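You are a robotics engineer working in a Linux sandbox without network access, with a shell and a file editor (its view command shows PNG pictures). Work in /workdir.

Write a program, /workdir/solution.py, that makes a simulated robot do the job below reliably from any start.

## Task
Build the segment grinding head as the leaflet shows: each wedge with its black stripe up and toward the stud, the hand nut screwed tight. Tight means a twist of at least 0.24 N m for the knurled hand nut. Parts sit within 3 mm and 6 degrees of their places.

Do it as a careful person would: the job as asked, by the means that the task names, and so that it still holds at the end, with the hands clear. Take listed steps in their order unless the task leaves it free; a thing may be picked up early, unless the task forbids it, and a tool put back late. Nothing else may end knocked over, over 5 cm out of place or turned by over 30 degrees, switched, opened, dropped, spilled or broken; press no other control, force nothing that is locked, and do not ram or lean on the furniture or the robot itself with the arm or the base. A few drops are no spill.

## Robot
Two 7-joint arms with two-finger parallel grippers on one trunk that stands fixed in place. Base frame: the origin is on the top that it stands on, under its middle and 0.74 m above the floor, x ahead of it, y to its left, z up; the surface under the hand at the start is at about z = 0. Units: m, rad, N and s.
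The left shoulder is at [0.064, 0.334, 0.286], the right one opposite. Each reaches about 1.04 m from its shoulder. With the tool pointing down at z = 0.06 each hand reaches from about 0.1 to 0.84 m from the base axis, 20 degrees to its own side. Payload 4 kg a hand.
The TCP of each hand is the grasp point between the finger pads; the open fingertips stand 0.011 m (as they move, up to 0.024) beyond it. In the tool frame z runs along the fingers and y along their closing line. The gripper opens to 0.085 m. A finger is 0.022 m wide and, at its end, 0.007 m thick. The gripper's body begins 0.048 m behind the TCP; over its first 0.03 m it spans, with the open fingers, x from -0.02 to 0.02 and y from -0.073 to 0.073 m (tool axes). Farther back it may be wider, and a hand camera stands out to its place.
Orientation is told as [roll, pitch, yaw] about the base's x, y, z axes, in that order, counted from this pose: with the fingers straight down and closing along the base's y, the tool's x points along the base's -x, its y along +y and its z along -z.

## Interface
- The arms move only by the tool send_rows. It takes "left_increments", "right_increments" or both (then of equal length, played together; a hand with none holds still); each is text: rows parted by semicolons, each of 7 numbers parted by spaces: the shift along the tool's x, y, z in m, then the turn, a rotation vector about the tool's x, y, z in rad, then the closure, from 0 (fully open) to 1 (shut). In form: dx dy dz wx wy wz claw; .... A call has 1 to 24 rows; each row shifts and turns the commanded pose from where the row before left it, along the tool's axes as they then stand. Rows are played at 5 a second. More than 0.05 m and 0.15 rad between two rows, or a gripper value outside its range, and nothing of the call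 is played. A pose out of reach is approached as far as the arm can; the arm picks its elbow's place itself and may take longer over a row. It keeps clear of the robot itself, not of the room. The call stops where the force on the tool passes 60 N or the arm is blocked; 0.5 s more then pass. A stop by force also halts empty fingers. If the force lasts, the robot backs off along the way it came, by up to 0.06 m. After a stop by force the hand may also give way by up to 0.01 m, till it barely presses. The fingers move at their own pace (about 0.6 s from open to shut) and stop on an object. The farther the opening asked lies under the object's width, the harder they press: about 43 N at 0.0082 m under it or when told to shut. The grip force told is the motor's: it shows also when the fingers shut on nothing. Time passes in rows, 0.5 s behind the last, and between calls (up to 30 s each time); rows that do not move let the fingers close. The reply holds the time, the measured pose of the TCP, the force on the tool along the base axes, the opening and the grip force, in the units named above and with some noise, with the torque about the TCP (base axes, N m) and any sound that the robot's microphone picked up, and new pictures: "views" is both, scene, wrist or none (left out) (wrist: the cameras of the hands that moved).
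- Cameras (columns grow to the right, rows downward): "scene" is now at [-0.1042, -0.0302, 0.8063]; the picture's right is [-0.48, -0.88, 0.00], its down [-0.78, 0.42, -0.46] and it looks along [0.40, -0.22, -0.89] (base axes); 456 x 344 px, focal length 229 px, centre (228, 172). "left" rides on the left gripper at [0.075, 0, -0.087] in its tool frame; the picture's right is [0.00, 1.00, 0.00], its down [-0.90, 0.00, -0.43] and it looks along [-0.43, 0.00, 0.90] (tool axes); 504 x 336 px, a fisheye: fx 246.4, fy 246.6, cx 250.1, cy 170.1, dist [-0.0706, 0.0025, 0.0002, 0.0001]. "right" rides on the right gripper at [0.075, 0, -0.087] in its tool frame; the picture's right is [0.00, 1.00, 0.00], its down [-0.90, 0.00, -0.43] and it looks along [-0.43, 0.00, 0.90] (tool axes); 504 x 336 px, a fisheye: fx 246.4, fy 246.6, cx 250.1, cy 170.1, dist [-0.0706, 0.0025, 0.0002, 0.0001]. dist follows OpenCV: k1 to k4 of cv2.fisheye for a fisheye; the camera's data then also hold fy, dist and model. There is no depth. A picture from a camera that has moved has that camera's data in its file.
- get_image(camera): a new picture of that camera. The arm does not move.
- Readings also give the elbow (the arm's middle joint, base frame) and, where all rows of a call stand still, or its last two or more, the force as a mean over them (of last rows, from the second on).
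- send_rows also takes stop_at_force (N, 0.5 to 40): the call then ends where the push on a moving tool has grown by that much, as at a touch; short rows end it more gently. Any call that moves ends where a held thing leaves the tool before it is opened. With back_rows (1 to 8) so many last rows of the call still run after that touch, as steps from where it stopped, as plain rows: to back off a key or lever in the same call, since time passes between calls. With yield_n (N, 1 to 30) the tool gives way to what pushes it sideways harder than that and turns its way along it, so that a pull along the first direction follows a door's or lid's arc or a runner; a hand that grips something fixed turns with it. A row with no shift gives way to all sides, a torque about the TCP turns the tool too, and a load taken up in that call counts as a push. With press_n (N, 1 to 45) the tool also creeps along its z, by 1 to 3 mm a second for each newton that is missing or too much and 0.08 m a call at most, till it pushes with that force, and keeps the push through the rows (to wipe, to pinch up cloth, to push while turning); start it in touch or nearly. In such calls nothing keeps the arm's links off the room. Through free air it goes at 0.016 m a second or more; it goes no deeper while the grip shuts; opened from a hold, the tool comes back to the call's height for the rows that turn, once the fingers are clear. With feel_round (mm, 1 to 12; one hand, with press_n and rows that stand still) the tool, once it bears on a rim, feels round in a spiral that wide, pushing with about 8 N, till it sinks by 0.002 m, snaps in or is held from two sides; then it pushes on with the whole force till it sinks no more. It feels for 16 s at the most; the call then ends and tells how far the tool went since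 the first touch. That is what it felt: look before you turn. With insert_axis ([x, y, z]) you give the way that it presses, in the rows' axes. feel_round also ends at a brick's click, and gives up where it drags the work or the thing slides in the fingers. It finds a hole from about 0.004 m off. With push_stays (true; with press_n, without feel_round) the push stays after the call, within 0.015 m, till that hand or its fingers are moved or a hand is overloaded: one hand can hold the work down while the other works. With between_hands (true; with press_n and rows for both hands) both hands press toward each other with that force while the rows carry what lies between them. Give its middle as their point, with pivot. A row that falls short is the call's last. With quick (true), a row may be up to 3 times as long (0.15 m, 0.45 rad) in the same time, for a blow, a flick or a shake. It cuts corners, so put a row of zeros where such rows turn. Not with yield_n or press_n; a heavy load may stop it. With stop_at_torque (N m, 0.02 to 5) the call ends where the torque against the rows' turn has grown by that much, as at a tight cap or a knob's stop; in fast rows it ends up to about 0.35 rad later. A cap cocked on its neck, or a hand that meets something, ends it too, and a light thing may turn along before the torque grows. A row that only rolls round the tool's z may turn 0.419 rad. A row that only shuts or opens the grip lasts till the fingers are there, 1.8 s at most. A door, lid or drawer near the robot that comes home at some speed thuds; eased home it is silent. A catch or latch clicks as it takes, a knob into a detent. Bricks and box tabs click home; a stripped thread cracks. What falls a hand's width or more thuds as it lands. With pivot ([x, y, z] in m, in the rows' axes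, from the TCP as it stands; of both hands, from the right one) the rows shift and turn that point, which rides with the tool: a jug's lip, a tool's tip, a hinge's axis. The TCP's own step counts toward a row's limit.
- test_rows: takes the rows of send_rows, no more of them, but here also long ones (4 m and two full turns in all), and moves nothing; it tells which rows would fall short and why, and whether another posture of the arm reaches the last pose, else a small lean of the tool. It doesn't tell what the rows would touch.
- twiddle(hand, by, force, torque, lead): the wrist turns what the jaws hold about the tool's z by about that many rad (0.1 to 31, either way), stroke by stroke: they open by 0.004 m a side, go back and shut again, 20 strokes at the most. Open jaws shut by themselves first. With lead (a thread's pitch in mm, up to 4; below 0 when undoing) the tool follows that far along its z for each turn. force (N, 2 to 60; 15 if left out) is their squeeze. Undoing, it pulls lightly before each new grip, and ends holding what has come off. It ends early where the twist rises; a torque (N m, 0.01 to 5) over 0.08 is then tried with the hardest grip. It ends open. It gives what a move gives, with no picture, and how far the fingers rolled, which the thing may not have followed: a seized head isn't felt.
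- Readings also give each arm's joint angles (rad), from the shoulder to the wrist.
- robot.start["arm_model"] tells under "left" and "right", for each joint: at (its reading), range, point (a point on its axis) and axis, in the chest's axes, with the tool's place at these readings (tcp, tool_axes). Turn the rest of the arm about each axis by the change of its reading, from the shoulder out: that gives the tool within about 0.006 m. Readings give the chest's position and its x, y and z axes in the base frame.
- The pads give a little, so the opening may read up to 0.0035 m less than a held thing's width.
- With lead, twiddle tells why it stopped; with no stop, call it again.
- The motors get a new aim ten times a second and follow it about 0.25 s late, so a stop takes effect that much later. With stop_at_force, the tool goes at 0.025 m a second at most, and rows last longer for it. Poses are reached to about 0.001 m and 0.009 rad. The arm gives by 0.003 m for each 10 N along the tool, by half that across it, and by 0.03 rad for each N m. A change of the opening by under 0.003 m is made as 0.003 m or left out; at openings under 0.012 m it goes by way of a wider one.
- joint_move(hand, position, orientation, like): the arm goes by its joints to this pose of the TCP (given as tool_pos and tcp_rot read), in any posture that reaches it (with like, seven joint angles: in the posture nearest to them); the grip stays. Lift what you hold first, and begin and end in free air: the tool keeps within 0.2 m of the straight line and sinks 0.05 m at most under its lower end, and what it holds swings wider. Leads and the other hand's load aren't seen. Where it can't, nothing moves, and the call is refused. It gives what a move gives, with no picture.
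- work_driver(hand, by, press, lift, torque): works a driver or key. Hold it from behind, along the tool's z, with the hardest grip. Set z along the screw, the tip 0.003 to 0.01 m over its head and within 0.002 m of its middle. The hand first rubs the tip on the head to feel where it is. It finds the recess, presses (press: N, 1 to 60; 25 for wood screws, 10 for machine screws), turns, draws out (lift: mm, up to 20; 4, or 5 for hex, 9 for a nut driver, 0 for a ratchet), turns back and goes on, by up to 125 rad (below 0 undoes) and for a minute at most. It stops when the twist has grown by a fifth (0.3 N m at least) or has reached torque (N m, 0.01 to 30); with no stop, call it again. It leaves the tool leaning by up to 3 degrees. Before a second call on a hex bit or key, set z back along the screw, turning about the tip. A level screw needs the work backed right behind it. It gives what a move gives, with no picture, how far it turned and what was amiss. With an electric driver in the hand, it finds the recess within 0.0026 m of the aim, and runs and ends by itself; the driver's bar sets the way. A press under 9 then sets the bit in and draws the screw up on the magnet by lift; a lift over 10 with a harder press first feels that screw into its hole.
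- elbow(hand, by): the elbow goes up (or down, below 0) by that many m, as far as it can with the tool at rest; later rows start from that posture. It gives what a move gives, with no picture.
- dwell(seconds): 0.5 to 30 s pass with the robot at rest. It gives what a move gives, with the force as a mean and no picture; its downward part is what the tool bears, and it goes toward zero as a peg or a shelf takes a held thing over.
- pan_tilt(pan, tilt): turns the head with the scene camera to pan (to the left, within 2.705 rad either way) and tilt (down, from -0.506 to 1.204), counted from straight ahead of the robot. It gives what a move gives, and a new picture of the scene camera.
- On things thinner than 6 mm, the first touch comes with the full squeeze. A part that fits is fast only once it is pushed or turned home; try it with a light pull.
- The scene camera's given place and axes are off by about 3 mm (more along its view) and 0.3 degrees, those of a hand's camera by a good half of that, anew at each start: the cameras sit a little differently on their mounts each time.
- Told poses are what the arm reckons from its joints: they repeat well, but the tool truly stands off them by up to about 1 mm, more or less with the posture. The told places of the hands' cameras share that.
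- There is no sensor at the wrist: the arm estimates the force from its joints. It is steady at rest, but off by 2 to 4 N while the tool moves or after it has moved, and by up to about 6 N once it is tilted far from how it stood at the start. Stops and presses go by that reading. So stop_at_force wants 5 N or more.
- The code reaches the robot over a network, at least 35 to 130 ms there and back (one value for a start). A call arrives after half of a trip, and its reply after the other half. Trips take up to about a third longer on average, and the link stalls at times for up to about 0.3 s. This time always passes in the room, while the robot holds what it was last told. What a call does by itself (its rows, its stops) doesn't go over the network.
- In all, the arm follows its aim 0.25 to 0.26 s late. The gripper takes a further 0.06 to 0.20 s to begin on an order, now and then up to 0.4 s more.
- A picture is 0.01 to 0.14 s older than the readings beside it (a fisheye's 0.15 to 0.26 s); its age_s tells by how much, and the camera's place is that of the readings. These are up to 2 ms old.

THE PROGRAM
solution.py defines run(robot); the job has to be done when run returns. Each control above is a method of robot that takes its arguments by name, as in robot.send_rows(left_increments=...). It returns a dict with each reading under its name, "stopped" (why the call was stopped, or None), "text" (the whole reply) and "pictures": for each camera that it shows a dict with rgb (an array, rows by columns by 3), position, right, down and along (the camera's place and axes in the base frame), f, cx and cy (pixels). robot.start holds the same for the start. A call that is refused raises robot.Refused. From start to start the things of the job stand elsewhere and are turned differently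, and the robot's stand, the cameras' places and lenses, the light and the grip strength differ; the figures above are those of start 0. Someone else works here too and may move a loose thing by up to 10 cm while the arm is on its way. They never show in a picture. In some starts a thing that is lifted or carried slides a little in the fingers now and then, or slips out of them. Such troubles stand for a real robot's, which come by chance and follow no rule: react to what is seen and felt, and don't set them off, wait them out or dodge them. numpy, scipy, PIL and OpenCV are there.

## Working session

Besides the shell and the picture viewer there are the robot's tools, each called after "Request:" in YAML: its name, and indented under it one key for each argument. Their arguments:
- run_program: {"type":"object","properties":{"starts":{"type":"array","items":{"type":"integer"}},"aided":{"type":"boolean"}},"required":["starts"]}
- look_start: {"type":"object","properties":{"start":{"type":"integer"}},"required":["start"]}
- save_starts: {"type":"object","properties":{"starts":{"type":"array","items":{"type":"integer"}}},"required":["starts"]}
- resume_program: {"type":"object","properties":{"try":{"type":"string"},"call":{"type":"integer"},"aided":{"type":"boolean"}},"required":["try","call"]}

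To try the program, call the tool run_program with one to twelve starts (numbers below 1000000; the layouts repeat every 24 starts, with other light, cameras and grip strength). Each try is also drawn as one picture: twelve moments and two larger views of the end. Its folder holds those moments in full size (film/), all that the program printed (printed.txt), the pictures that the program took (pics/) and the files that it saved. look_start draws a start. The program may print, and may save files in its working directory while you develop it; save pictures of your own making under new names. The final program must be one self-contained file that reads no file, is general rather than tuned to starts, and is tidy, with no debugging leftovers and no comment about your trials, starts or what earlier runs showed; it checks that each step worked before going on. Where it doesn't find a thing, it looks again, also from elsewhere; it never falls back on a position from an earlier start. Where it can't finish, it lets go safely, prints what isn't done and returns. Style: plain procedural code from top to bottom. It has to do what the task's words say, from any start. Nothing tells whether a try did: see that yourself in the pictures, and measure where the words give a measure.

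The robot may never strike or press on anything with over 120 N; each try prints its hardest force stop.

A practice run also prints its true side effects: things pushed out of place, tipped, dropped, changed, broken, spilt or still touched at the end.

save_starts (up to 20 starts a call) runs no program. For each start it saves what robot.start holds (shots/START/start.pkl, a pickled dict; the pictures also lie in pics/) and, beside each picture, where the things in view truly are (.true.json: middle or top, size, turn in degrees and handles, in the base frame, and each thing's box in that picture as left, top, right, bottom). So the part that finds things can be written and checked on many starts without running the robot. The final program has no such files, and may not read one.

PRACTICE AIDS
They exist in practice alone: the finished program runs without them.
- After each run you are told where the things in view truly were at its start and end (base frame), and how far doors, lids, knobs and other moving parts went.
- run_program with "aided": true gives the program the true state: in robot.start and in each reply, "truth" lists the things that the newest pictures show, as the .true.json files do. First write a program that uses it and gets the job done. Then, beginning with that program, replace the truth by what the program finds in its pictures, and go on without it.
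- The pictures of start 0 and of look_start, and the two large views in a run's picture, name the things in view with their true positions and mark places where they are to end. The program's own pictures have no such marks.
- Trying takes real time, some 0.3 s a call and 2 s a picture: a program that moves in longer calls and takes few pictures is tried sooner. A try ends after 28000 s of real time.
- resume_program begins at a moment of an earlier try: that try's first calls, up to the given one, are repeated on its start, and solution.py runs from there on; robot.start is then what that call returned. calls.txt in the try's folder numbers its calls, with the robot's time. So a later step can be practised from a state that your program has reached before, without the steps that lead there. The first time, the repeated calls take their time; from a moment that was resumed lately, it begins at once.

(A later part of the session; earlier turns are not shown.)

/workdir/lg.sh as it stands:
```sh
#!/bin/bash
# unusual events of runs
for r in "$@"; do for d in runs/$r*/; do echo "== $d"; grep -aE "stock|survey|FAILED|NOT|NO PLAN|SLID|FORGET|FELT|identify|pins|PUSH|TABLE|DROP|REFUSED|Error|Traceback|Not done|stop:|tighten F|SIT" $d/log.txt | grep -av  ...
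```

Request:
run_program:
  starts: [21,22,23,37,40,43,44]
  aided: true

```text
start 21: the program ran to its end; ended at 1073 s after 649 calls; force stops 0; side effects: none; picture: runs/024_start21/film.png
truly, at the start (base frame, m): grinding segment middle [0.029, 0.158, 0.043], turned -133.0 degrees; brass wedge middle [0.124, 0.283, 0.02], turned 75.0 degrees; grinding segment middle [0.371, 0.251, 0.043], turned 176.0 degrees; brass wedge middle [0.216, 0.303, 0.02], turned 17.0 degrees; grinding segment middle [0.051, 0.225, 0.043], turned 90.0 degrees; brass wedge middle [0.137, 0.148, 0.02], turned -60.0 degrees; grinding segment middle [0.378, 0.136, 0.043], turned 120.0 degrees; brass wedge middle [0.356, 0.066, 0.02], turned 45.0 degrees; grinding segment middle [0.045, 0.497, 0.043], turned -85.0 degrees; brass wedge middle [0.277, -0.196, 0.02], turned 174.0 degrees; grinding segment middle [0.366, 0.334, 0.043], turned 75.0 degrees; brass wedge middle [0.252, -0.113, 0.02], turned -138.0 degrees; drive pin middle [0.19, -0.056, 0.029], turned 180.0 degrees; drive pin middle [0.25, -0.056, 0.029], turned 180.0 degrees; nylon sleeve middle [0.173, 0.057, 0.007], turned -174.0 degrees; clamp disc middle [0.199, 0.582, 0.013], turned -95.0 degrees
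truly, at the end (base frame, m): grinding segment middle [0.245, 0.103, 0.078], turned -90.0 degrees; grinding segment middle [0.245, 0.247, 0.078], turned 90.0 degrees; grinding segment middle [0.183, 0.211, 0.078], turned -30.0 degrees; brass wedge middle [0.291, 0.147, 0.05], turned -30.0 degrees; grinding segment middle [0.182, 0.139, 0.078], turned 30.0 degrees; grinding segment middle [0.307, 0.139, 0.078], turned 150.0 degrees; grinding segment middle [0.308, 0.211, 0.078], turned 30.0 degrees; drive pin middle [0.246, 0.207, 0.063], turned -165.0 degrees; clamp disc middle [0.244, 0.175, 0.083], turned 90.0 degrees; knurled hand nut middle [0.245, 0.175, 0.106], turned -99.0 degrees
The grinding head is built and the nut is tight.
VERDICT {'segment': (6, 1.2, 0), 'wedge': (6, 1.1, 0), 'pin': (2, 1.2, 0), 'sleeve': (1, 0.6, 0), 'disc': (1, 1.5, 0)}

start 22: the program ran to its end; ended at 1110 s after 1057 calls; force stops 0; side effects: none; picture: runs/024_start22/film.png
truly, at the start (base frame, m): grinding segment middle [0.539, -0.175, 0.043], turned 81.0 degrees; brass wedge middle [0.263, -0.311, 0.02], turned 28.0 degrees; grinding segment middle [0.428, -0.124, 0.043], turned -53.0 degrees; brass wedge middle [0.202, -0.502, 0.02], turned 59.0 degrees; grinding segment middle [0.209, -0.33, 0.043], turned -129.0 degrees; brass wedge middle [0.125, -0.386, 0.02], turned 52.0 degrees; grinding segment middle [0.462, -0.386, 0.043], turned -32.0 degrees; brass wedge middle [0.518, -0.721, 0.02], turned 87.0 degrees; grinding segment middle [0.137, -0.237, 0.043], turned -108.0 degrees; brass wedge middle [0.198, -0.417, 0.02], turned 144.0 degrees; grinding segment middle [0.459, -0.316, 0.043], turned -105.0 degrees; brass wedge middle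 [0.37, -0.308, 0.02], turned -3.0 degrees; drive pin middle [0.26, -0.679, 0.029], turned 176.0 degrees; drive pin middle [0.32, -0.683, 0.029], turned 176.0 degrees; nylon sleeve middle [0.302, -0.532, 0.007], turned -146.0 degrees; clamp disc middle [0.218, -0.049, 0.013], turned 139.0 degrees
truly, at the end (base frame, m): grinding segment middle [0.539, -0.175, 0.043], turned 81.0 degrees; brass wedge middle [0.345, -0.371, 0.05], turned 90.0 degrees; grinding segment middle [0.432, -0.132, 0.043], turned -25.0 degrees; brass wedge middle [0.298, -0.452, 0.05], turned -150.0 degrees; grinding segment middle [0.209, -0.33, 0.043], turned -129.0 degrees; brass wedge middle [0.391, -0.398, 0.05], turned 30.0 degrees; grinding segment middle [0.462, -0.386, 0.043], turned -32.0 degrees; brass wedge middle [0.392, -0.452, 0.05], turned -30.0 degrees; grinding segment middle [0.137, -0.237, 0.043], turned -108.0 degrees; brass wedge middle [0.298, -0.398, 0.05], turned 149.0 degrees; grinding segment middle [0.459, -0.316, 0.043], turned -105.0 degrees; brass wedge middle [0.366, -0.041, 0.005], turned 90.0 degrees; nylon sleeve middle [0.345, -0.426, 0.063], turned -98.0 degrees; clamp disc middle [0.218, -0.049, 0.013], turned 139.0 degrees
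Not done: fitting of wedge, disc, segment, nut.
VERDICT {'segment': (6, 253.4, 0), 'wedge': (6, 339.0, 83), 'disc': (1, 402.6, 0), 'nut': (4, 521.1, 0)}

start 23: the program ran to its end; ended at 938 s after 578 calls; force stops 0; side effects: none; picture: runs/024_start23/film.png
truly, at the start (base frame, m): grinding segment middle [0.176, -0.213, 0.043], turned 33.0 degrees; brass wedge middle [0.202, -0.529, 0.02], turned -83.0 degrees; grinding segment middle [0.439, -0.116, 0.043], turned -77.0 degrees; brass wedge middle [0.342, -0.305, 0.02], turned 107.0 degrees; grinding segment middle [0.489, -0.327, 0.009], turned 139.0 degrees; brass wedge middle [0.484, -0.728, 0.02], turned 22.0 degrees; grinding segment middle [0.16, -0.343, 0.043], turned 114.0 degrees; brass wedge middle [0.49, -0.445, 0.02], turned 37.0 degrees; grinding segment middle [0.198, -0.406, 0.043], turned 106.0 degrees; brass wedge middle [0.176, -0.803, 0.02], turned 94.0 degrees; grinding segment middle [0.473, -0.384, 0.043], turned -29.0 degrees; brass wedge middle [0.309, -0.543, 0.02], turned 63.0 degrees; drive pin middle [0.275, -0.652, 0.029], turned 180.0 degrees; drive pin middle [0.335, -0.652, 0.029], turned 180.0 degrees; nylon sleeve middle [0.215, -0.594, 0.007], turned -33.0 degrees; clamp disc middle [0.249, -0.074, 0.013], turned 173.0 degrees
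truly, at the end (base frame, m): 
The grinding head is built and the nut is tight.

start 37: the program ran to its end; ended at 1208 s after 781 calls; force stops 0; side effects: none; picture: runs/024_start37/film.png
truly, at the start (base frame, m): grinding segment middle [0.514, -0.193, 0.043], turned 32.0 degrees; brass wedge middle [0.345, -0.353, 0.02], turned -158.0 degrees; grinding segment middle [0.123, -0.484, 0.043], turned 39.0 degrees; brass wedge middle [0.448, -0.639, 0.02], turned -158.0 degrees; grinding segment middle [0.18, -0.569, 0.043], turned 89.0 degrees; brass wedge middle [0.179, -0.486, 0.02], turned 143.0 degrees; grinding segment middle [0.19, -0.368, 0.043], turned -48.0 degrees; brass wedge middle [0.115, -0.653, 0.02], turned 72.0 degrees; grinding segment middle [0.267, -0.176, 0.043], turned 109.0 degrees; brass wedge middle [0.269, -0.877, 0.02], turned 173.0 degrees; grinding segment middle [0.429, -0.473, 0.043], turned 169.0 degrees; brass wedge middle [0.372, -0.799, 0.02], turned -159.0 degrees; drive pin middle [0.225, -0.702, 0.029], turned -180.0 degrees; drive pin middle [0.285, -0.702, 0.029], turned -180.0 degrees; nylon sleeve middle [0.237, -0.741, 0.007], turned -126.0 degrees; clamp disc middle [0.09, -0.204, 0.013], turned -94.0 degrees
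truly, at the end (base frame, m): grinding segment middle [0.514, -0.193, 0.043], turned 32.0 degrees; brass wedge middle [0.345, -0.353, 0.02], turned -158.0 degrees; grinding segment middle [0.055, -0.534, 0.043], turned 0.0 degrees; brass wedge middle [0.448, -0.639, 0.02], turned -158.0 degrees; grinding segment middle [0.394, -0.115, 0.009], turned 135.0 degrees; brass wedge middle [0.274, -0.076, 0.02], turned -90.0 degrees; grinding segment middle [0.19, -0.368, 0.043], turned -48.0 degrees; brass wedge middle [0.076, -0.675, 0.02], turned 90.0 degrees; grinding segment middle [0.267, -0.176, 0.043], turned 109.0 degrees; brass wedge middle [0.269, -0.877, 0.02], turned 173.0 degrees; grinding segment middle [0.429, -0.473, 0.043], turned 169.0 degrees; brass wedge middle [0.372, -0.799, 0.02], turned -159.0 degrees; drive pin middle [0.295, -0.443, 0.063], turned -105.0 degrees; drive pin middle [0.285, -0.702, 0.029], turned -180.0 degrees; nylon sleeve middle [0.237, -0.741, 0.007], turned -126.0 degrees; clamp disc middle [0.09, -0.204, 0.013], turned -94.0 degrees
Not done: fitting of pin, sleeve, wedge, disc, segment, nut.
VERDICT {'segment': (7, 312.8, 90), 'wedge': (5, 347.7, 180), 'pin': (2, 197.4, 0), 'sleeve': (1, 277.2, 0), 'disc': (1, 347.7, 0), 'nut': (1, 425.7, 0)}

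start 40: the program ran to its end; ended at 1633 s after 1177 calls; force stops 0; side effects: none; picture: runs/024_start40/film.png
truly, at the start (base frame, m): grinding segment middle [0.22, -0.364, 0.043], turned -166.0 degrees; brass wedge middle [0.199, -0.442, 0.02], turned 115.0 degrees; grinding segment middle [0.202, -0.495, 0.043], turned 98.0 degrees; brass wedge middle [0.273, -0.813, 0.02], turned -116.0 degrees; grinding segment middle [0.388, -0.346, 0.043], turned 98.0 degrees; brass wedge middle [0.338, -0.591, 0.02], turned 6.0 degrees; grinding segment middle [0.287, -0.167, 0.043], turned 9.0 degrees; brass wedge middle [0.163, -0.543, 0.02], turned 65.0 degrees; grinding segment middle [0.098, -0.41, 0.043], turned -61.0 degrees; brass wedge middle [0.455, -0.402, 0.008], turned -81.0 degrees; grinding segment middle [0.482, -0.373, 0.043], turned 14.0 degrees; brass wedge middle [0.404, -0.814, 0.02], turned 44.0 degrees; drive pin middle [0.274, -0.717, 0.029], turned -178.0 degrees; drive pin middle [0.334, -0.715, 0.029], turned -178.0 degrees; nylon sleeve middle [0.461, -0.529, 0.007], turned 79.0 degrees; clamp disc middle [0.399, -0.159, 0.013], turned 177.0 degrees
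truly, at the end (base frame, m): grinding segment middle [0.407, -0.44, 0.078], turned -150.0 degrees; brass wedge middle [0.392, -0.449, 0.05], turned 30.0 degrees; grinding segment middle [0.345, -0.403, 0.078], turned 90.0 degrees; brass wedge middle [0.345, -0.529, 0.05], turned -90.0 degrees; grinding segment middle [0.282, -0.512, 0.078], turned 30.0 degrees; brass wedge middle [0.298, -0.502, 0.05], turned -150.0 degrees; grinding segment middle [0.345, -0.548, 0.078], turned -90.0 degrees; brass wedge middle [0.298, -0.449, 0.05], turned 150.0 degrees; grinding segment middle [0.283, -0.439, 0.078], turned -30.0 degrees; brass wedge middle [0.392, -0.502, 0.05], turned -29.0 degrees; grinding segment middle [0.407, -0.512, 0.078], turned -30.0 degrees; brass wedge middle [0.345, -0.421, 0.05], turned 90.0 degrees; drive pin middle [0.345, -0.444, 0.063], turned -149.0 degrees; drive pin middle [0.345, -0.507, 0.063], turned -156.0 degrees; nylon sleeve middle [0.345, -0.476, 0.063], turned 70.0 degrees; clamp disc middle [0.345, -0.476, 0.083], turned 91.0 degrees
The grinding head is built and the nut is tight.
VERDICT {'segment': (6, 1.7, 0), 'wedge': (6, 1.7, 1), 'pin': (2, 1.6, 0), 'sleeve': (1, 1.2, 0), 'disc': (1, 1.1, 0)}

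start 43: the program ran to its end; ended at 980 s after 639 calls; force stops 0; side effects: none; picture: runs/024_start43/film.png
truly, at the start (base frame, m): grinding segment middle [0.084, -0.227, 0.043], turned -156.0 degrees; brass wedge middle [0.176, -0.321, 0.02], turned 48.0 degrees; grinding segment middle [0.209, -0.395, 0.043], turned -144.0 degrees; brass wedge middle [0.466, -0.417, 0.02], turned 149.0 degrees; grinding segment middle [0.556, -0.228, 0.043], turned -34.0 degrees; brass wedge middle [0.462, -0.689, 0.02], turned -54.0 degrees; grinding segment middle [0.4, -0.128, 0.043], turned 152.0 degrees; brass wedge middle [0.314, -0.725, 0.02], turned 98.0 degrees; grinding segment middle [0.479, -0.329, 0.043], turned -162.0 degrees; brass wedge middle [0.173, -0.652, 0.02], turned 30.0 degrees; grinding segment middle [0.394, -0.293, 0.043], turned 179.0 degrees; brass wedge middle [0.176, -0.706, 0.02], turned 26.0 degrees; drive pin middle [0.298, -0.632, 0.029], turned -178.0 degrees; drive pin middle [0.358, -0.629, 0.029], turned -178.0 degrees; nylon sleeve middle [0.255, -0.752, 0.007], turned 164.0 degrees; clamp disc middle [0.203, -0.041, 0.013], turned -86.0 degrees
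truly, at the end (base frame, m): grinding segment middle [0.283, -0.389, 0.078], turned 150.0 degrees; brass wedge middle [0.345, -0.371, 0.05], turned 90.0 degrees; grinding segment middle [0.283, -0.461, 0.078], turned -150.0 degrees; brass wedge middle [0.344, -0.479, 0.05], turned -90.0 degrees; grinding segment middle [0.345, -0.497, 0.078], turned -90.0 degrees; brass wedge middle [0.298, -0.452, 0.05], turned -150.0 degrees; grinding segment middle [0.407, -0.462, 0.078], turned -30.0 degrees; brass wedge middle [0.392, -0.399, 0.05], turned 30.0 degrees; grinding segment middle [0.408, -0.389, 0.078], turned -150.0 degrees; brass wedge middle [0.298, -0.399, 0.05], turned 150.0 degrees; grinding segment middle [0.345, -0.353, 0.078], turned 90.0 degrees; brass wedge middle [0.392, -0.452, 0.05], turned -30.0 degrees; drive pin middle [0.345, -0.458, 0.063], turned -148.0 degrees; drive pin middle [0.345, -0.393, 0.063], turned -147.0 degrees; nylon sleeve middle [0.345, -0.425, 0.063], turned 162.0 degrees; clamp disc middle [0.345, -0.426, 0.083], turned -90.0 degrees
The grinding head is built and the nut is tight.
VERDICT {'segment': (6, 1.0, 0), 'wedge': (6, 1.1, 0), 'pin': (2, 0.8, 0), 'sleeve': (1, 0.8, 0), 'disc': (1, 0.4, 0)}

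start 44: the program ran to its end; ended at 913 s after 660 calls; force stops 0; side effects: none; picture: runs/024_start44/film.png
truly, at the start (base frame, m): grinding segment middle [0.094, -0.615, 0.043], turned 63.0 degrees; brass wedge middle [0.153, -0.708, 0.02], turned 102.0 degrees; grinding segment middle [0.317, -0.328, 0.043], turned 179.0 degrees; brass wedge middle [0.413, -0.823, 0.02], turned 60.0 degrees; grinding segment middle [0.109, -0.432, 0.043], turned 157.0 degrees; brass wedge middle [0.243, -0.788, 0.02], turned 143.0 degrees; grinding segment middle [0.438, -0.157, 0.043], turned -119.0 degrees; brass wedge middle [0.319, -0.829, 0.02], turned 89.0 degrees; grinding segment middle [0.197, -0.338, 0.009], turned 140.0 degrees; brass wedge middle [0.444, -0.369, 0.02], turned -128.0 degrees; grinding segment middle [0.143, -0.359, 0.043], turned 85.0 degrees; brass wedge middle [0.167, -0.398, 0.02], turned 92.0 degrees; drive pin middle [0.251, -0.699, 0.029], turned -167.0 degrees; drive pin middle [0.309, -0.686, 0.029], turned -167.0 degrees; nylon sleeve middle [0.407, -0.469, 0.007], turned -147.0 degrees; clamp disc middle [0.212, -0.1, 0.013], turned -68.0 degrees
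truly, at the end (base frame, m): grinding segment middle [0.232, -0.511, 0.078], turned 30.0 degrees; brass wedge middle [0.295, -0.421, 0.05], turned 90.0 degrees; grinding segment middle [0.295, -0.403, 0.078], turned 90.0 degrees; brass wedge middle [0.341, -0.448, 0.05], turned 30.0 degrees; grinding segment middle [0.295, -0.547, 0.078], turned -91.0 degrees; brass wedge middle [0.295, -0.529, 0.05], turned -90.0 degrees; grinding segment middle [0.357, -0.439, 0.078], turned -150.0 degrees; brass wedge middle [0.248, -0.448, 0.05], turned 150.0 degrees; grinding segment middle [0.198, -0.337, 0.009], turned -130.0 degrees; brass wedge middle [0.248, -0.502, 0.05], turned -150.0 degrees; grinding segment middle [0.233, -0.439, 0.078], turned -30.0 degrees; brass wedge middle [0.342, -0.502, 0.05], turned -30.0 degrees; drive pin middle [0.295, -0.507, 0.063], turned -137.0 degrees; drive pin middle [0.294, -0.444, 0.063], turned -121.0 degrees; nylon sleeve middle [0.295, -0.475, 0.063], turned 168.0 degrees; clamp disc middle [0.295, -0.475, 0.083], turned 90.0 degrees
Not done: fitting of segment, nut.
VERDICT {'segment': (7, 127.4, 90), 'wedge': (6, 0.8, 0), 'pin': (2, 1.6, 0), 'sleeve': (1, 0.8, 0), 'disc': (1, 0.6, 0)}
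```

```bash
cd /workdir; N=40 W=130 ./lg.sh 024_start22 024_start37 024_start44
```

```text
== runs/024_start22/
[ 63.4] stock {'wedge rack': (0, 1), 'wedge': (0, 1)} ['right']
[ 108.5] SLID [ 1.5 -0. -5.5] 0.23 T [-0.3 -3.3 -5.7] tilt 1 (mine 1)
[ 218.4] identify wedge 3 0.53 [ 174.4 -295.9 20. ]  T [-0.3 0.1 0. ] tilt 0 (mine 0)
[ 218.4] plan wedge right TABLE cost 11.9 [-220.6 39.2 20. ]  w 14 tilt 30
[ 330.1] stop: send_rows
[ 331.2] FORGET wedge by note [-221. -238. 149.]
[ 333.2] TAKE FAILED 0.0301 0.0
[ 343.1] identify wedge 3 0.49 [-221.1 -239.2 20. ]  T [ 0. -0.1 0. ] tilt 0 (mine 0)
[ 343.1] identify wedge 3 0.49 [-221.1 -239.3 20. ]  T [-0. -0.1 0. ] tilt 0 (mine 0)
[ 394.0] plan wedge right TABLE cost 10.2 [ 25.1 118. 20. ]  w 14 tilt 3
[ 425.0] stop: send_rows
[ 426.4] FORGET wedge by note [ 21. 382. 178.]
[ 428.5] TAKE FAILED 0.0301 0.0
[ 439.9] identify wedge 3 0.46 [ 58.1 335.2 15. ] up [ 0.76 -0.65 0. ] T [ 0.5 -0.4 0. ] tilt 90 (mine 90)
[ 439.9] identify wedge 3 0.45 [ 58.1 335.2 15. ] up [ 0.76 -0.65 0. ] T [ 0.5 -0.4 0. ] tilt 90 (mine 90)
[ 439.9] identify wedge 3 0.46 [ 58. 335.2 15. ] up [ 0.76 -0.65 0. ] T [ 0.5 -0.4 0. ] tilt 90 (mine 90)
[ 439.9] plan wedge right TABLE cost 22.4 [ 58. 335.2 15. ] up [ 0.76 -0.65 0. ] w 14 tilt 15
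[ 461.3] plan wedge right TABLE cost 11.9 [ 20.8 379.8 15. ] up [ 0.71 -0.71 -0. ] w 14 tilt 30
[ 473.4] stop: send_rows
[ 474.9] FORGET wedge by note [ 35. 368. 165.]
[ 477.0] TAKE FAILED 0.0151 0.0
[ 487.8] identify wedge 3 0.50 [ 29.5 311.5 5.8] up [ 0.13 0.96 -0.23] T [ 0.2 0.1 -0.8] tilt 83 (mine 77)
[ 487.8] identify wedge 3 0.50 [ 29.5 311.5 5.9] up [ 0.12 0.97 -0.23] T [ 0.2 0.2 -0.9] tilt 83 (mine 77)
[ 487.8] identify wedge 3 0.51 [ 29.5 311.5 5.9] up [ 0.13 0.96 -0.23] T [ 0.2 0.1 -0.9] tilt 83 (mine 77)
[ 487.8] identify wedge 3 0.50 [ 29.5 311.5 5.8] up [ 0.13 0.96 -0.23] T [ 0.2 0.2 -0.8] tilt 83 (mine 77)
[ 487.8] identify wedge 3 0.42 [ 29.1 313.2 7.9] up [-0.12 -0.99 0. ] T [ 0.6 -1.5 -2.9] tilt 83 (mine 90)
[ 487.8] identify wedge 3 0.42 [ 28.9 311.9 5.5] up [-0.12 -0.99 0.12] T [ 0.8 -0.2 -0.5] tilt 83 (mine 83)
[ 511.4] identify wedge 3 0.49 [ 29.9 311.8 6.3] up [ 0.13 0.97 -0.2 ] T [-0.2 -0.2 -1.3] tilt 83 (mine 78)
[ 511.4] plan wedge right TABLE cost 14.9 [ 29.9 311.8 6.3] up [ 0.13 0.97 -0.2 ] w 30 tilt 27
[ 523.5] SLID [-1.3 0. 0.5] -6.65 T [-0.4 -0.1 -0.2] tilt 94 (mine 84)
[ 533.1] plan wedge right TABLE cost 12.4 [ 20.3 380. 7.9] up [-0. 1. -0.] w 30 tilt 0
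[ 546.5] SLID [0. 0. 2.9] 0.69 T [-0.2 0.9 0.3] tilt 83 (mine 89)
[ 551.8] plan wedge right TABLE cost 12.3 [ 20.8 380.2 7.9] up [-0.01 1. -0. ] w 30 tilt 0
[ 564.7] SLID [0.1 0. 2.7] 1.15 T [-0.1 0.3 -0.1] tilt 83 (mine 89)
[ 570.0] plan wedge right TABLE cost 12.3 [ 19.4 379.8 7.9] up [-0.01 1. -0. ] w 30 tilt 0
[ 587.6] plan wedge right TABLE cost 12.3 [ 20. 380.6 7.9] up [-0.01 1. -0. ] w 30 tilt 0
[ 600.5] SLID [ 0.5 -0. 2.2] -0.23 T [-0.6 1.8 0. ] tilt 83 (mine 90)
[ 605.5] plan wedge right TABLE cost 12.3 [ 19.9 379.3 7.9] up [-0. 1. -0.] w 30 tilt 0
[ 623.3] plan wedge right TABLE cost 12.3 [ 20.3 379.8 7.9] up [-0. 1. -0.] w 30 tilt 0
[ 640.5] plan wedge right TABLE cost 12.3 [ 19.5 379.9 7.9] up [-0.01 1. -0. ] w 30 tilt 0
== runs/024_start37/
[ 62.6] stock {'disc': (0, 1), 'pin': (0, 2)} ['right']
[ 107.5] pins [('0.19', '[ -69.9 -227. 28.5] ', 'T [-0.2 0.7 0.5] tilt 0 (mine 0)'
[ 127.1] pins [('0.17', '[ -10.1 -226.9 28.5] up [ 0. -0. 1.]', 'T [-0.1 0.6 0.5] tilt 0 (mine 0)'
[ 163.3] pins [('0.28', '[ -10.2 -225.9 28.4] ', 'T [ 0.1 -0.4 0.6] tilt 0 (mine 0)'
[ 182.0] pins [('0.13', '[ -10.3 -226.6 28.4] ', 'T [0.2 0.3 0.6] tilt 0 (mine 0)'
[ 182.0] pins [('0.22', '[ 10.7 -63.2 58. ] ', 'T [-10.9 95.9 5. ] tilt 0 (mine 0)'
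[ 203.6] pins [('0.10', '[ -5.9 -73. 57.9] up [ 0. -0. 1.]', 'T [ 5.7 105.7 5.1] tilt 0 (mine 0)'
[ 203.6] pins [('0.18', '[ 19.1 -89.2 78.5] ', 'T [-19.3 122. -15.5] tilt 0 (mine 0)'
[ 225.3] pins [('0.13', '[ 2.4 -74.3 60.9] up [1. 0.01 0. ]', 'T [ -2.6 107. 2.1] tilt 0 (mine 90)'
[ 225.3] pins [('0.15', '[-114.5 -108.7 4.9] up [ 1. 0.04 -0. ]', 'T [ 104.3 -117.6 24.1] tilt 0 (mine 90)'
[ 225.3] survey
[ 265.5] pins [('0.26', '[ -10. -227.5 28.4] up [ 0. -0. 1.]', 'T [-0.2 1.2 0.6] tilt 0 (mine 0)'
[ 310.4] pins [('0.15', '[ -10.4 -226.6 28.5] ', 'T [0.3 0.3 0.5] tilt 0 (mine 0)'
[ 310.4] pins [('0.24', '[ -91.5 -251.9 5. ] up [-0.91 0.41 -0. ]', 'T [81.4 25.6 24. ] tilt 0 (mine 90)'
[ 353.8] pins [('0.03', '[ -93.6 -246.2 40.5] ', 'T [ 83.5 19.9 -11.5] tilt 0 (mine 0)')]
[ 353.8] pins [('0.18', '[-114.4 -108.4 5. ] up [ 1. 0.01 -0. ]', 'T [ 104.2 -117.9 24. ] tilt 0 (mine 90)'
[ 395.3] pins [('0.22', '[-115.3 -108.8 5. ] up [ 1. -0.03 -0. ]', 'T [ 105.1 -117.5 24. ] tilt 0 (mine 90)'
[ 395.3] plan segment right TABLE cost 6.2 [-115.6 -94.1 42.5]  w 50 tilt 0
[ 410.6] stop: send_rows
[ 411.9] FORGET segment by note [-116. -94. 189.]
[ 413.9] TAKE FAILED 0.05 0.0
[ 426.6] identify segment 3 0.52 [-110.8 -97.2 42.5] up [ 0. -0. 1.] T [-0.4 0.9 0.5] tilt 0 (mine 0)
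[ 426.6] identify segment 3 0.51 [-110.8 -97.2 42.5] up [ 0. -0. 1.] T [-0.4 0.9 0.5] tilt 0 (mine 0)
[ 426.6] plan segment right TABLE cost 6.1 [-110.8 -97.2 42.5] up [ 0. -0. 1.] w 50 tilt 0
[ 441.5] stop: send_rows
[ 442.9] FORGET segment by note [-111. -96. 191.]
[ 444.9] TAKE FAILED 0.05 0.0
[ 457.7] identify segment 3 0.33 [-136.8 -139.6 9. ] up [-0. -1. -0.] T [0.6 1.3 9. ] tilt 90 (mine 90)
[ 457.7] identify segment 3 0.58 [-136.9 -138.9 15.3] up [-0. 1. -0.01] T [0.7 0.5 2.7] tilt 90 (mine 90)
[ 478.6] identify segment 3 0.46 [-136.5 -138.7 16.2] up [-0.01 1. -0. ] T [0.3 0.4 1.8] tilt 90 (mine 90)
[ 478.6] plan segment right TABLE cost 14.6 [-136.5 -138.7 16.2] up [-0.01 1. -0. ] w 50 tilt 20
[ 511.2] plan wedge right TABLE cost 6.5 [-180.5 -178.5 20. ]  w 30 tilt 0
[ 549.4] plan segment right TABLE cost 8.6 [-172.2 -9.2 42.5]  w 18 tilt 15
[ 584.1] plan wedge right TABLE cost 11.3 [-116. -10.4 20. ]  w 14 tilt 15
[ 622.0] plan wedge right TABLE cost 6.5 [-218.7 -200.9 20. ] up [ 0. -0. 1.] w 30 tilt 0
[ 658.7] plan wedge right TABLE cost 6.2 [-217.1 -200.3 20. ] up [ 0. -0. 1.] w 30 tilt 0
[ 690.4] plan segment right TABLE cost 8.3 [-240.9 -60.1 42.5] up [ 0. -0. 1.] w 18 tilt 15
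[ 719.5] plan segment right TABLE cost 8.3 [-240.4 -60.3 42.5] up [ 0. -0. 1.] w 18 tilt 15
[ 750.6] plan segment right TABLE cost 8.3 [-239.4 -59.4 42.5] up [ 0. -0. 1.] w 18 tilt 15
[ 781.6] plan segment right TABLE cost 8.3 [-240.5 -60. 42.5] up [ 0. -0. 1.] w 18 tilt 15
== runs/024_start44/
[ 64.4] stock {'segment rack': (0, 1), 'segment': (0, 1)} ['right']
[ 186.5] plan wedge right TABLE cost 11.1 [-127.9 77.4 20. ]  w 14 tilt 30
[ 194.9] stop: send_rows
[ 196.0] FORGET wedge by note [-115. 78. 142.]
[ 198.1] TAKE FAILED 0.0152 0.0
[ 216.7] identify wedge 3 0.52 [-123.1 86.9 5. ] up [-0.7 -0.71 -0.08] T [ 0.2 -1.8 3. ] tilt 90 (mine 86)
[ 216.7] identify wedge 3 0.52 [-123.1 86.9 5. ] up [-0.7 -0.71 -0.08] T [ 0.2 -1.8 3. ] tilt 90 (mine 85)
[ 216.7] identify wedge 3 0.52 [-123.1 87. 5. ] up [-0.7 -0.71 -0.08] T [ 0.2 -1.8 3. ] tilt 90 (mine 85)
[ 216.7] identify wedge 3 0.52 [-123.1 87. 4.9] up [-0.7 -0.71 -0.08] T [ 0.2 -1.8 3.1] tilt 90 (mine 85)
[ 216.7] identify wedge 3 0.52 [-123.1 87. 5. ] up [-0.7 -0.71 -0.08] T [ 0.2 -1.8 3. ] tilt 90 (mine 86)
[ 238.7] identify wedge 3 0.48 [-123. 86.7 5.6] up [-0.7 -0.71 -0.05] T [ 0.1 -1.5 2.4] tilt 90 (mine 87)
[ 279.3] SLID [-0.9 -0. 4.5] 0.23 T [ 0.6 -0.9 0. ] tilt 1 (mine 0)
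[ 355.6] SLID [-1. 0. 4.5] -1.15 T [ 0.6 -0.4 0.3] tilt 1 (mine 1)
[ 367.1] plan wedge right PUSH cost 16.8 [-123. 86.7 5.6] up [-0.7 -0.71 -0.05] w 0 tilt 40
[ 422.3] identify wedge 3 0.00 [-121.6 -34.3 7.9] up [ 0.64 0.77 -0. ] T [75.2 6.5 42.1] tilt 0 (mine 90)
[ 437.9] identify wedge 3 0.52 [-122.2 89.6 7.9] up [0.72 0.69 0. ] T [-0.7 -1.4 0.1] tilt 90 (mine 90)
[ 437.9] identify wedge 3 0.52 [-122.2 89.6 7.9] up [0.72 0.7 0. ] T [-0.7 -1.4 0.1] tilt 90 (mine 90)
[ 437.9] identify wedge 3 0.51 [-121.6 90.2 5.5] up [0.71 0.69 0.12] T [-1.3 -2. 2.5] tilt 90 (mine 83)
[ 437.9] identify wedge 3 0.51 [-122.2 89.6 7.9] up [0.72 0.69 0. ] T [-0.7 -1.4 0.1] tilt 90 (mine 90)
[ 437.9] identify wedge 3 0.52 [-122.1 89.6 7.9] up [0.72 0.69 0. ] T [-0.8 -1.4 0.1] tilt 90 (mine 90)
[ 437.9] identify wedge 3 0.51 [-122.2 89.6 7.9] up [0.72 0.7 0. ] T [-0.7 -1.4 0.1] tilt 90 (mine 90)
[ 437.9] identify wedge 3 0.53 [-122.1 89.6 7.9] up [0.72 0.7 0. ] T [-0.8 -1.4 0.1] tilt 90 (mine 90)
[ 437.9] plan segment right TABLE cost 8.7 [-153.2 115.6 42.5] up [-0. 0. -1.] w 18 tilt 30
[ 480.2] plan segment right TABLE cost 8.4 [-185.9 42.5 42.5] up [ 0. -0. 1.] w 50 tilt 30
[ 516.0] plan wedge right PUSH cost 14.2 [-122.1 89.6 7.9] up [0.72 0.7 0. ] w 0 tilt 26
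[ 569.1] identify wedge 3 0.55 [-182.3 -10.6 7.9] up [0.72 0.69 0. ] T [ 0.8 -0.4 0.1] tilt 90 (mine 90)
[ 569.1] plan wedge right TABLE cost 16.9 [-182.3 -10.6 7.9] up [0.72 0.69 0. ] w 30 tilt 30
[ 599.2] plan wedge right TABLE cost 9.6 [-240.1 -380.2 7.9] up [ 0.71 0.71 -0. ] w 30 tilt 30
[ 638.0] stop: send_rows
[ 639.3] FORGET wedge by note [-237. -379. 162.]
[ 641.4] TAKE FAILED 0.03 0.0
[ 654.9] identify wedge 3 0.56 [-279.2 -348.1 5.4] up [-0.74 0.66 0.12] T [-0. -1.3 -0.4] tilt 83 (mine 83)
[ 676.1] SLID [1.3 0. 0.8] 3.21 T [-0.5 -0. 0.8] tilt 0 (mine 3)
[ 719.7] SLID [-0. 0. 3.2] -0.23 T [-0. -1.2 -1.2] tilt 0 (mine 0)
[ 762.1] identify segment 3 0.44 [141.8 317.9 42.5]  T [0.4 0.3 0.5] tilt 0 (mine 0)
[ 897.2] NO PLAN segment ['[-98.1 137.3 9. ] up [-0.76 0.65 0. ]'] 0
```

```bash
cd /workdir; cat t28.py t29.py; cat sub.py; cat off.py; cat src/d_shape.py | sed -n 1,140p
```

```text
"state at the end of a recorded run"
from t18 import *
def last_state(run,i=-1):
    R,V=load_run(run); f=R['travels'][i]; lf=WORLD['leaflet']; WORLD.update(f['world']); WORLD.setdefault('leaflet',lf); ARMS.update(f['arms']); LINK.update(now=f['now'],busy=f['busy']); return R,V
if __name__=='__main__':
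    R,V=last_state(sys.argv[1]); kind=sys.argv[2]
    for part in loose(kind):
        T=part['pose']; print(mm(inverse(WORLD['bench'])@T),len(pick_options('right',part)[0]))
        things = trunk_solids() + bench_solids() + part_solids([part]); touch = min(clearance(carry(T, KINDS[kind]["skin"]), 0.0, things), 0) - 0.001; share = np.linspace(0, 1, 6)[:, None]; hand='right'
        for far,angle in grid([.03,.08],np.arange(36)*np.pi/18):
            way=turn(2,angle)[:,0]
            if clearance(carry(shifted(T, share * far * way), KINDS[kind]["skin"]), 0.0, things).min() < touch: continue
            tools, push = pushers(part, way), (far + 0.008) * way; solids = nearby(obstacles(hand, [part]), T[:3, 3], 0.7)
            a=appraise(hand, tools, np.zeros(len(tools)), approach_way(tools), solids, solids_of(kind, T))[0]; b=appraise(hand, shifted(tools, push), np.zeros(len(tools)), approach_way(tools), solids)[0]
            print(far,round(np.degrees(angle)),(hand_gap(tools,hand_balls(SLACK),solids)>.0014).sum(),np.isfinite(a).sum(),np.isfinite(a+b).sum(),len(pick_options(hand,{**part,'pose':shifted(T,far*way)},[part])[2]),end=' | ')
        sheet([crop(v,T[:3,3],r=.15,size=300) for v in nearest(V[-12:],T[:3,3],2)],cols=2)
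from t28 import *
R,V=last_state(sys.argv[1],int(sys.argv[3]) if len(sys.argv)>3 else -1); kind=sys.argv[2]
for p in WORLD['parts']: p['tried']=[]
t=time.time(); p=choose(kind); print({k:v for k,v in p.items() if k not in('part','grasp')},mm(inverse(WORLD['bench'])@p['part']['pose']@p['grasp']),time.time()-t)
def sub(f,a,b):
    f='/workdir/src/'+f; s=open(f).read(); assert s.count(a)==1,(f,a,s.count(a)); open(f,'w').write(s.replace(a,b))
def between(f,a,b,new):
    p='/workdir/src/'+f; s=open(p).read(); i=s.index(a); j=s.index(b,i) if b else len(s); open(p,'w').write(s[:i]+new+s[j:])
"offline replay of recorded pictures"
import glob
from t1 import *
def rec(run):
    f=glob.glob(f'/workdir/runs/{run}/rec.pkl')+glob.glob(f'/workdir/runs/{run}*/rec.pkl')
    R=pickle.load(open(f[0],'rb')); init(R['start']); V=[]
    for cam,raw,now in R['views']:
        LINK['now']=now; v=develop(cam,raw); v['raw']=raw['rgb']; v['now']=now; V.append(v)
    for c,m in R['mounts'].items(): CAMERAS[c]['mount']=m
    WORLD.update(bench=R['bench'],hands=R['hands'],floor=0,views=V[3:]); find_leaflet(V[:17])
    return R,V
def truth(R,upto=None):
    T={}
    for t in R['truth'][:upto]:
        for th in (t or []): T[(th['name'],tuple(th['centre']))]=th
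    return list(T.values())
def sheet(ims,name='a',cols=4,k=1):
    ims=list(ims)
    while len(ims)%cols: ims.append(ims[0]*0)
    save(name,np.vstack([np.hstack(ims[i:i+cols]) for i in range(0,len(ims),cols)]),k)
def yaw(T): return np.degrees(np.arctan2(T[1,0],T[0,0]))
def mm(T): return np.r_[T[:3,3]*1000,np.degrees(Rotation.from_matrix(T[:3,:3]).as_rotvec())].round(2)
def recal(R,V):
    "calibrate again with the present constants"
    for h in R['hands']:
        vs=[v for v in V[3:] if v['camera']==h and norm(project(v,R['bench'][:3,3]+.055*UP)-[250,115])<15][:4]
        bench=WORLD['bench']; spread=np.array([0.02,0.02,1e-5,1e-5,1e-5,0.1,6e-4,6e-4,8e-4,5e-4,5e-4,5e-4])
        x,met=refine(vs,[shown_edges(v,HEAD_EDGES,bench,[]) for v in vs],lambda x,v:(nudged(bench,x),nudged(v['told'],x[6:])),12,lambda x:x/spread,[5,4,3,3,2,2,1.5])
        WORLD['bench'],CAMERAS[h]['mount']=nudged(bench,x),nudged(np.eye(4),x[6:])
def draw(v,solids=(),k=1):
    im=cv2.resize(v['raw'],None,fx=k,fy=k,interpolation=cv2.INTER_CUBIC)
    for T,half,r in solids:
        E=shape([drum(r,-half[2],half[2]) if r else block(2*half)],spacing=0.006) if half.max()<0.45 else None
        if E is None: continue
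        for p in project(v,carry(T,E[:,:3])): cv2.circle(im,tuple(((p+.5)*k-.5).round().astype(int).tolist()),0,(0,255,0),-1)
    return im
def crop(v,c,fits=(),r=0.04,size=220,solids=()):
    p=project(v,np.array(c,float)); k=size/(2*r/norm(camera_pose(v)[:3,3]-c)*246)
    A=np.array([[k,0,size/2-k*p[0]],[0,k,size/2-k*p[1]]]); im=cv2.warpAffine(np.clip(v['rgb']*1.3,0,255).astype(np.uint8),A,(size,size),flags=cv2.INTER_CUBIC)
    for E,T,own in fits:
        sh=shown_edges(v,E,T,list(own)+list(solids))
        if len(sh):
            for q in project(v,carry(T,sh[:,:3])): cv2.circle(im,tuple((A@[*q,1]).round().clip(-999,999).astype(int).tolist()),1,(0,255,0),-1)
    return im
def pf(kind,T): return (KINDS[kind]["edges"],T,solids_of(kind,T) if kind=="disc" else [])
def nearest(V,c,n): 
    vs=sorted([v for v in V if unhidden(v,np.array(c,float)[None],[])[0]],key=lambda v:norm(v['told'][:3,3]-c))[:n]
    return (vs*n)[:n]
def world(run):
    R,V=rec(run); recal(R,V); f=f'/workdir/view/stock_{run}.pkl'
    import os
    if os.path.exists(f): WORLD['parts']=pickle.load(open(f,'rb'))
    else: take_stock(V[3:]); pickle.dump(WORLD['parts'],open(f,'wb'))
    for h in HANDS: ARMS[h]['aim']=tool(h)
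    return R,V
def parked(h):
    "pretend that the hand is parked"
    side=np.sign(ARMS[h]['shoulder'][1]); T=from_polar(h,np.array([side*(1.7 if abs(yaw(WORLD['bench']))<20 or h=='left' else 2.8),.33,.36,0,0,0])); q=backward(h,T,0.)
    LINK['now']=dict(LINK['now']); LINK['now'][h+'_joint angles']=q.tolist()


# ---------------------------------------------------------------- the shapes of things

def ring(radius, z, count=24, centre=(0, 0)):
    """The corners of a level polygon whose sides touch a circle."""
    return [*centre, z] + radius / np.cos(np.pi / count) * turn(2, np.arange(count) * 2 * np.pi / count)[:, :, 0]


def drum(radius, low, high, count=24, chamfer=0.0008):
    return np.vstack([ring(radius - chamfer, low, count), ring(radius, low + chamfer, count),
                      ring(radius, high - chamfer, count), ring(radius - chamfer, high, count)])


def block(size):
    return grid(*[[-1, 1]] * 3) * size / 2


def chamfered(corners, chamfer):
    return np.vstack([corners - np.sign(corners) * chamfer * (1 - axis) for axis in np.eye(3)])


def edge_points(a, b, normal, beside, spacing):
    """Rows of point, tangent and the normals of the two faces that meet along the edge from a to b."""
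    count = int(norm(b - a) / spacing) + 1
    points = a + (b - a) * (np.arange(count)[:, None] + 0.8) / (count + 0.6)
    return np.c_[points, np.tile(np.r_[(b - a) / norm(b - a), normal, beside], (count, 1))]


def shape(pieces, marks=(), spacing=0.004):
    """The edges of convex pieces, and of closed outlines (corners, face's normal) that lie on them."""
    edges = []
    for corners in pieces:
        hull = ConvexHull(corners)
        for i, j in np.ndindex(hull.neighbors.shape):
            k = hull.neighbors[i, j]
            if k > i and hull.equations[i, :3] @ hull.equations[k, :3] < 0.9999:
                a, b = corners[np.delete(hull.simplices[i], j)]
                if norm(b - a) > 0.0012:
                    edges.append(edge_points(a, b, hull.equations[i, :3], hull.equations[k, :3], spacing))
    for corners, normal in marks:
        edges += [edge_points(a, b, normal, normal, spacing) for a, b in zip(corners, np.roll(corners, -1, 0))]
    return np.vstack(edges)


def head_edges():
    """The rims of the head, its pockets and its holes."""
    half = np.array([[SLOT_INNER, WEDGE_SLOT], [SLOT_MIDDLE, WEDGE_SLOT], [SLOT_MIDDLE, SEGMENT_SLOT], [SLOT_OUTER, SEGMENT_SLOT]])
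    pocket = np.c_[np.vstack([half * [1, -1], half[::-1]]), np.full(8, HEAD_TOP)]
    rims = [pocket @ R.T for R in POCKETS] + [ring(HEAD_RADIUS, HEAD_TOP, 96)]
    rims += [ring(HOLE_RADIUS, HEAD_TOP, 10, (0, y)) for y in (-HOLE_PITCH, HOLE_PITCH)]
    return shape([], [(rim, UP) for rim in rims], 0.005)


def describe(colour, pieces, solids, downs, marks=(), twins=(), spacing=0.004):
    """A kind of thing. It can rest with any of downs pointing down; moved by a twin, it looks nearly the same."""
    edges, corners = shape(pieces, marks, spacing), np.vstack(pieces)
    outline = np.vstack([corners, shape(pieces, [], spacing)[:, :3]])
    skin = [0]
    while len(skin) < 28:
        skin.append(norm(outline[:, None] - outline[skin]).min(1).argmax())
    return {"colour": colour, "edges": edges, "corners": corners, "skin": outline[skin], "solids": solids,
            "size": np.ptp(corners, axis=0), "twins": [np.eye(4), *twins],
            "rests": np.array([spin(lean_of(-np.array(down, float))).T for down in downs])}


def describe_kinds():
    here, X, Y = np.eye(4), np.array([1, 0, 0]), np.array([0, 1, 0])
    flips = pose(R=np.array([turn(axis, np.pi) for axis in range(3)]))
    past_stripe = [flip @ pose([-0.0035, 0, 0]) for flip in (here, *flips)]
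    foot = 0.04 * np.tan(WEDGE_SLOPE) - WEDGE_HALF
    wedge = np.vstack([grid([-WEDGE_HALF, WEDGE_HALF], [-0.015, 0.015], [0.02]), grid([foot, WEDGE_HALF], [-0.015, 0.015], [-0.02])])
    stripe = grid([-0.0072, -0.0028], [-0.013, 0.013], [0.02])[[0, 1, 3, 2]]
    holes = [ring(0.006, PLATE - 0.013, 10, (x, 0)) for x in (-HOLE_PITCH, HOLE_PITCH)] + [ring(0.0065, 0.013, 12)]
    kinds = {
        "pin": describe("grey", [np.vstack([ring(0.0046, z, 20) for z in (-0.0223, 0.0223)])], [cylinder(here, 0.005, 0.045)],
                        [-UP, X], spacing=0.007),
        "sleeve": describe("cream", [drum(0.014, -0.0065, 0.0065)], [cylinder(here, 0.014, 0.013)], [-UP, X],
                           [(ring(0.0065, z * 0.0065, 12), z * UP) for z in (1, -1)]),
        "wedge": describe("brass", [chamfered(wedge, 0.0006)], [box(here, [2 * WEDGE_HALF, 0.03, 0.04])],
                          [-UP, UP, X, Y, -Y, [-np.cos(WEDGE_SLOPE), 0, -np.sin(WEDGE_SLOPE)]], [(stripe, UP)],
                          [*flips, *past_stripe], 0.003),
        "disc": describe("blue", [drum(0.0575, -0.013, PLATE - 0.013, 48), drum(BOSS, PLATE - 0.014, 0.013)],
                         [cylinder(pose([0, 0, PLATE / 2 - 0.013]), 0.0575, PLATE), cylinder(here, BOSS, 0.026)],
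                         [-UP, UP], [(hole, UP) for hole in holes], pose(R=turn(2, np.arange(1, 12) * np.pi / 12))),
        "segment": describe("pink", [chamfered(block([0.018, 0.05, 0.085]), 0.0008)], [box(here, [0.018, 0.05, 0.085])], [-UP, X, Y]),
        "nut": describe("black", [drum(0.018, -0.0045, 0.01), drum(0.011, -0.01, -0.004)],
                        [cylinder(pose([0, 0, 0.0028]), 0.018, 0.0145), cylinder(here, 0.011, 0.02)], [-UP, UP, X],
                        [(ring(0.006, -0.01, 12), -UP)], shifted(flips[:1], 0.0055 * UP))}
    for kind, size in (("wedge rack", [0.244, 0.112, 0.018]), ("segment rack", [0.242, 0.081, 0.018])):
        kinds[kind] = describe("wood", [block(size)], [box(here, size)], [-UP], spacing=0.008)
    return kinds


POCKETS = turn(2, np.pi / 2 + np.arange(6) * np.pi / 3)
HEAD_EDGES = head_edges()
KINDS = describe_kinds()
ROUND = ("pin", "sleeve", "disc", "nut")
DARK_MARKS = {"wedge": grid([-0.0048, 0.0035], [-0.009, -0.003, 0.003, 0.009], [0.02]),
              "nut": np.vstack([ring(0.002, -0.01, 4), ring(0.006, -0.01, 4)])}
COLOURFUL = ("wedge", "disc", "segment")


def solids_of(kind, T):
    return [(T @ place, half, radius) for place, half, radius in KINDS[kind]["solids"]]


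# ---------------------------------------------------------------- fitting shapes to pictures

def edge_offsets(view, pixels, normals, reach, least=3.0):
    """Along each normal: how far off the nearest strong change of colour lies, and whether there is one."""
    steps = np.arange(-reach - 0.75, reach + 0.8, 0.25)
    profile = sample(view["rgb"], pixels[:, None] + steps[:, None] * normals[:, None], cv2.INTER_CUBIC)
    slope = norm(profile[:, 4:] - profile[:, :-4]) / np.sqrt(3)
    steps = steps[2:-2]
    before, peak, after = slope[:, :-2], slope[:, 1:-1], slope[:, 2:]
    merit = np.where((peak >= before) & (peak > after) & (peak > least), np.sqrt(peak), 0)
    merit *= np.exp(-0.5 * (steps[1:-1] / reach) ** 2)
    i, k = np.arange(len(pixels)), merit.argmax(1)
    bend = np.minimum(before[i, k] - 2 * peak[i, k] + after[i, k], -1e-6)
    return steps[k + 1] + np.clip(0.125 * (before[i, k] - after[i, k]) / bend, -0.25, 0.25), merit[i, k] > 0


def picture_normals(view, points, tangents, camera):
    pixels = project(view, points, camera)
    along = project(view, points + 1e-4 * tangents, camera) - pixels
    along /= norm(along)[:, None] + 1e-12
    return pixels, np.c_[along[:, 1], -along[:, 0]]


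def shown_edges(view, edges, T, solids):
    """The edges of a shape at T that a picture should show."""
    sight = carry(inverse(T), camera_pose(view)[None, :3, 3]) - edges[:, :3]
    sight /= norm(sight)[:, None]
    a, b = (edges[:, 6:9] * sight).sum(1), (edges[:, 9:] * sight).sum(1)
    bend = (edges[:, 6:9] * edges[:, 9:]).sum(1)
    outline, inner = edges[a * b < 0], edges[(np.minimum(a, b) > 0.12) & ((bend < 0.85) | (bend > 0.9999))]
    if len(outline) and len(inner):
        apart = cKDTree(project(view, carry(T, outline[:, :3]))).query(project(view, carry(T, inner[:, :3])))[0]
        inner = inner[apart > 2.2]
```

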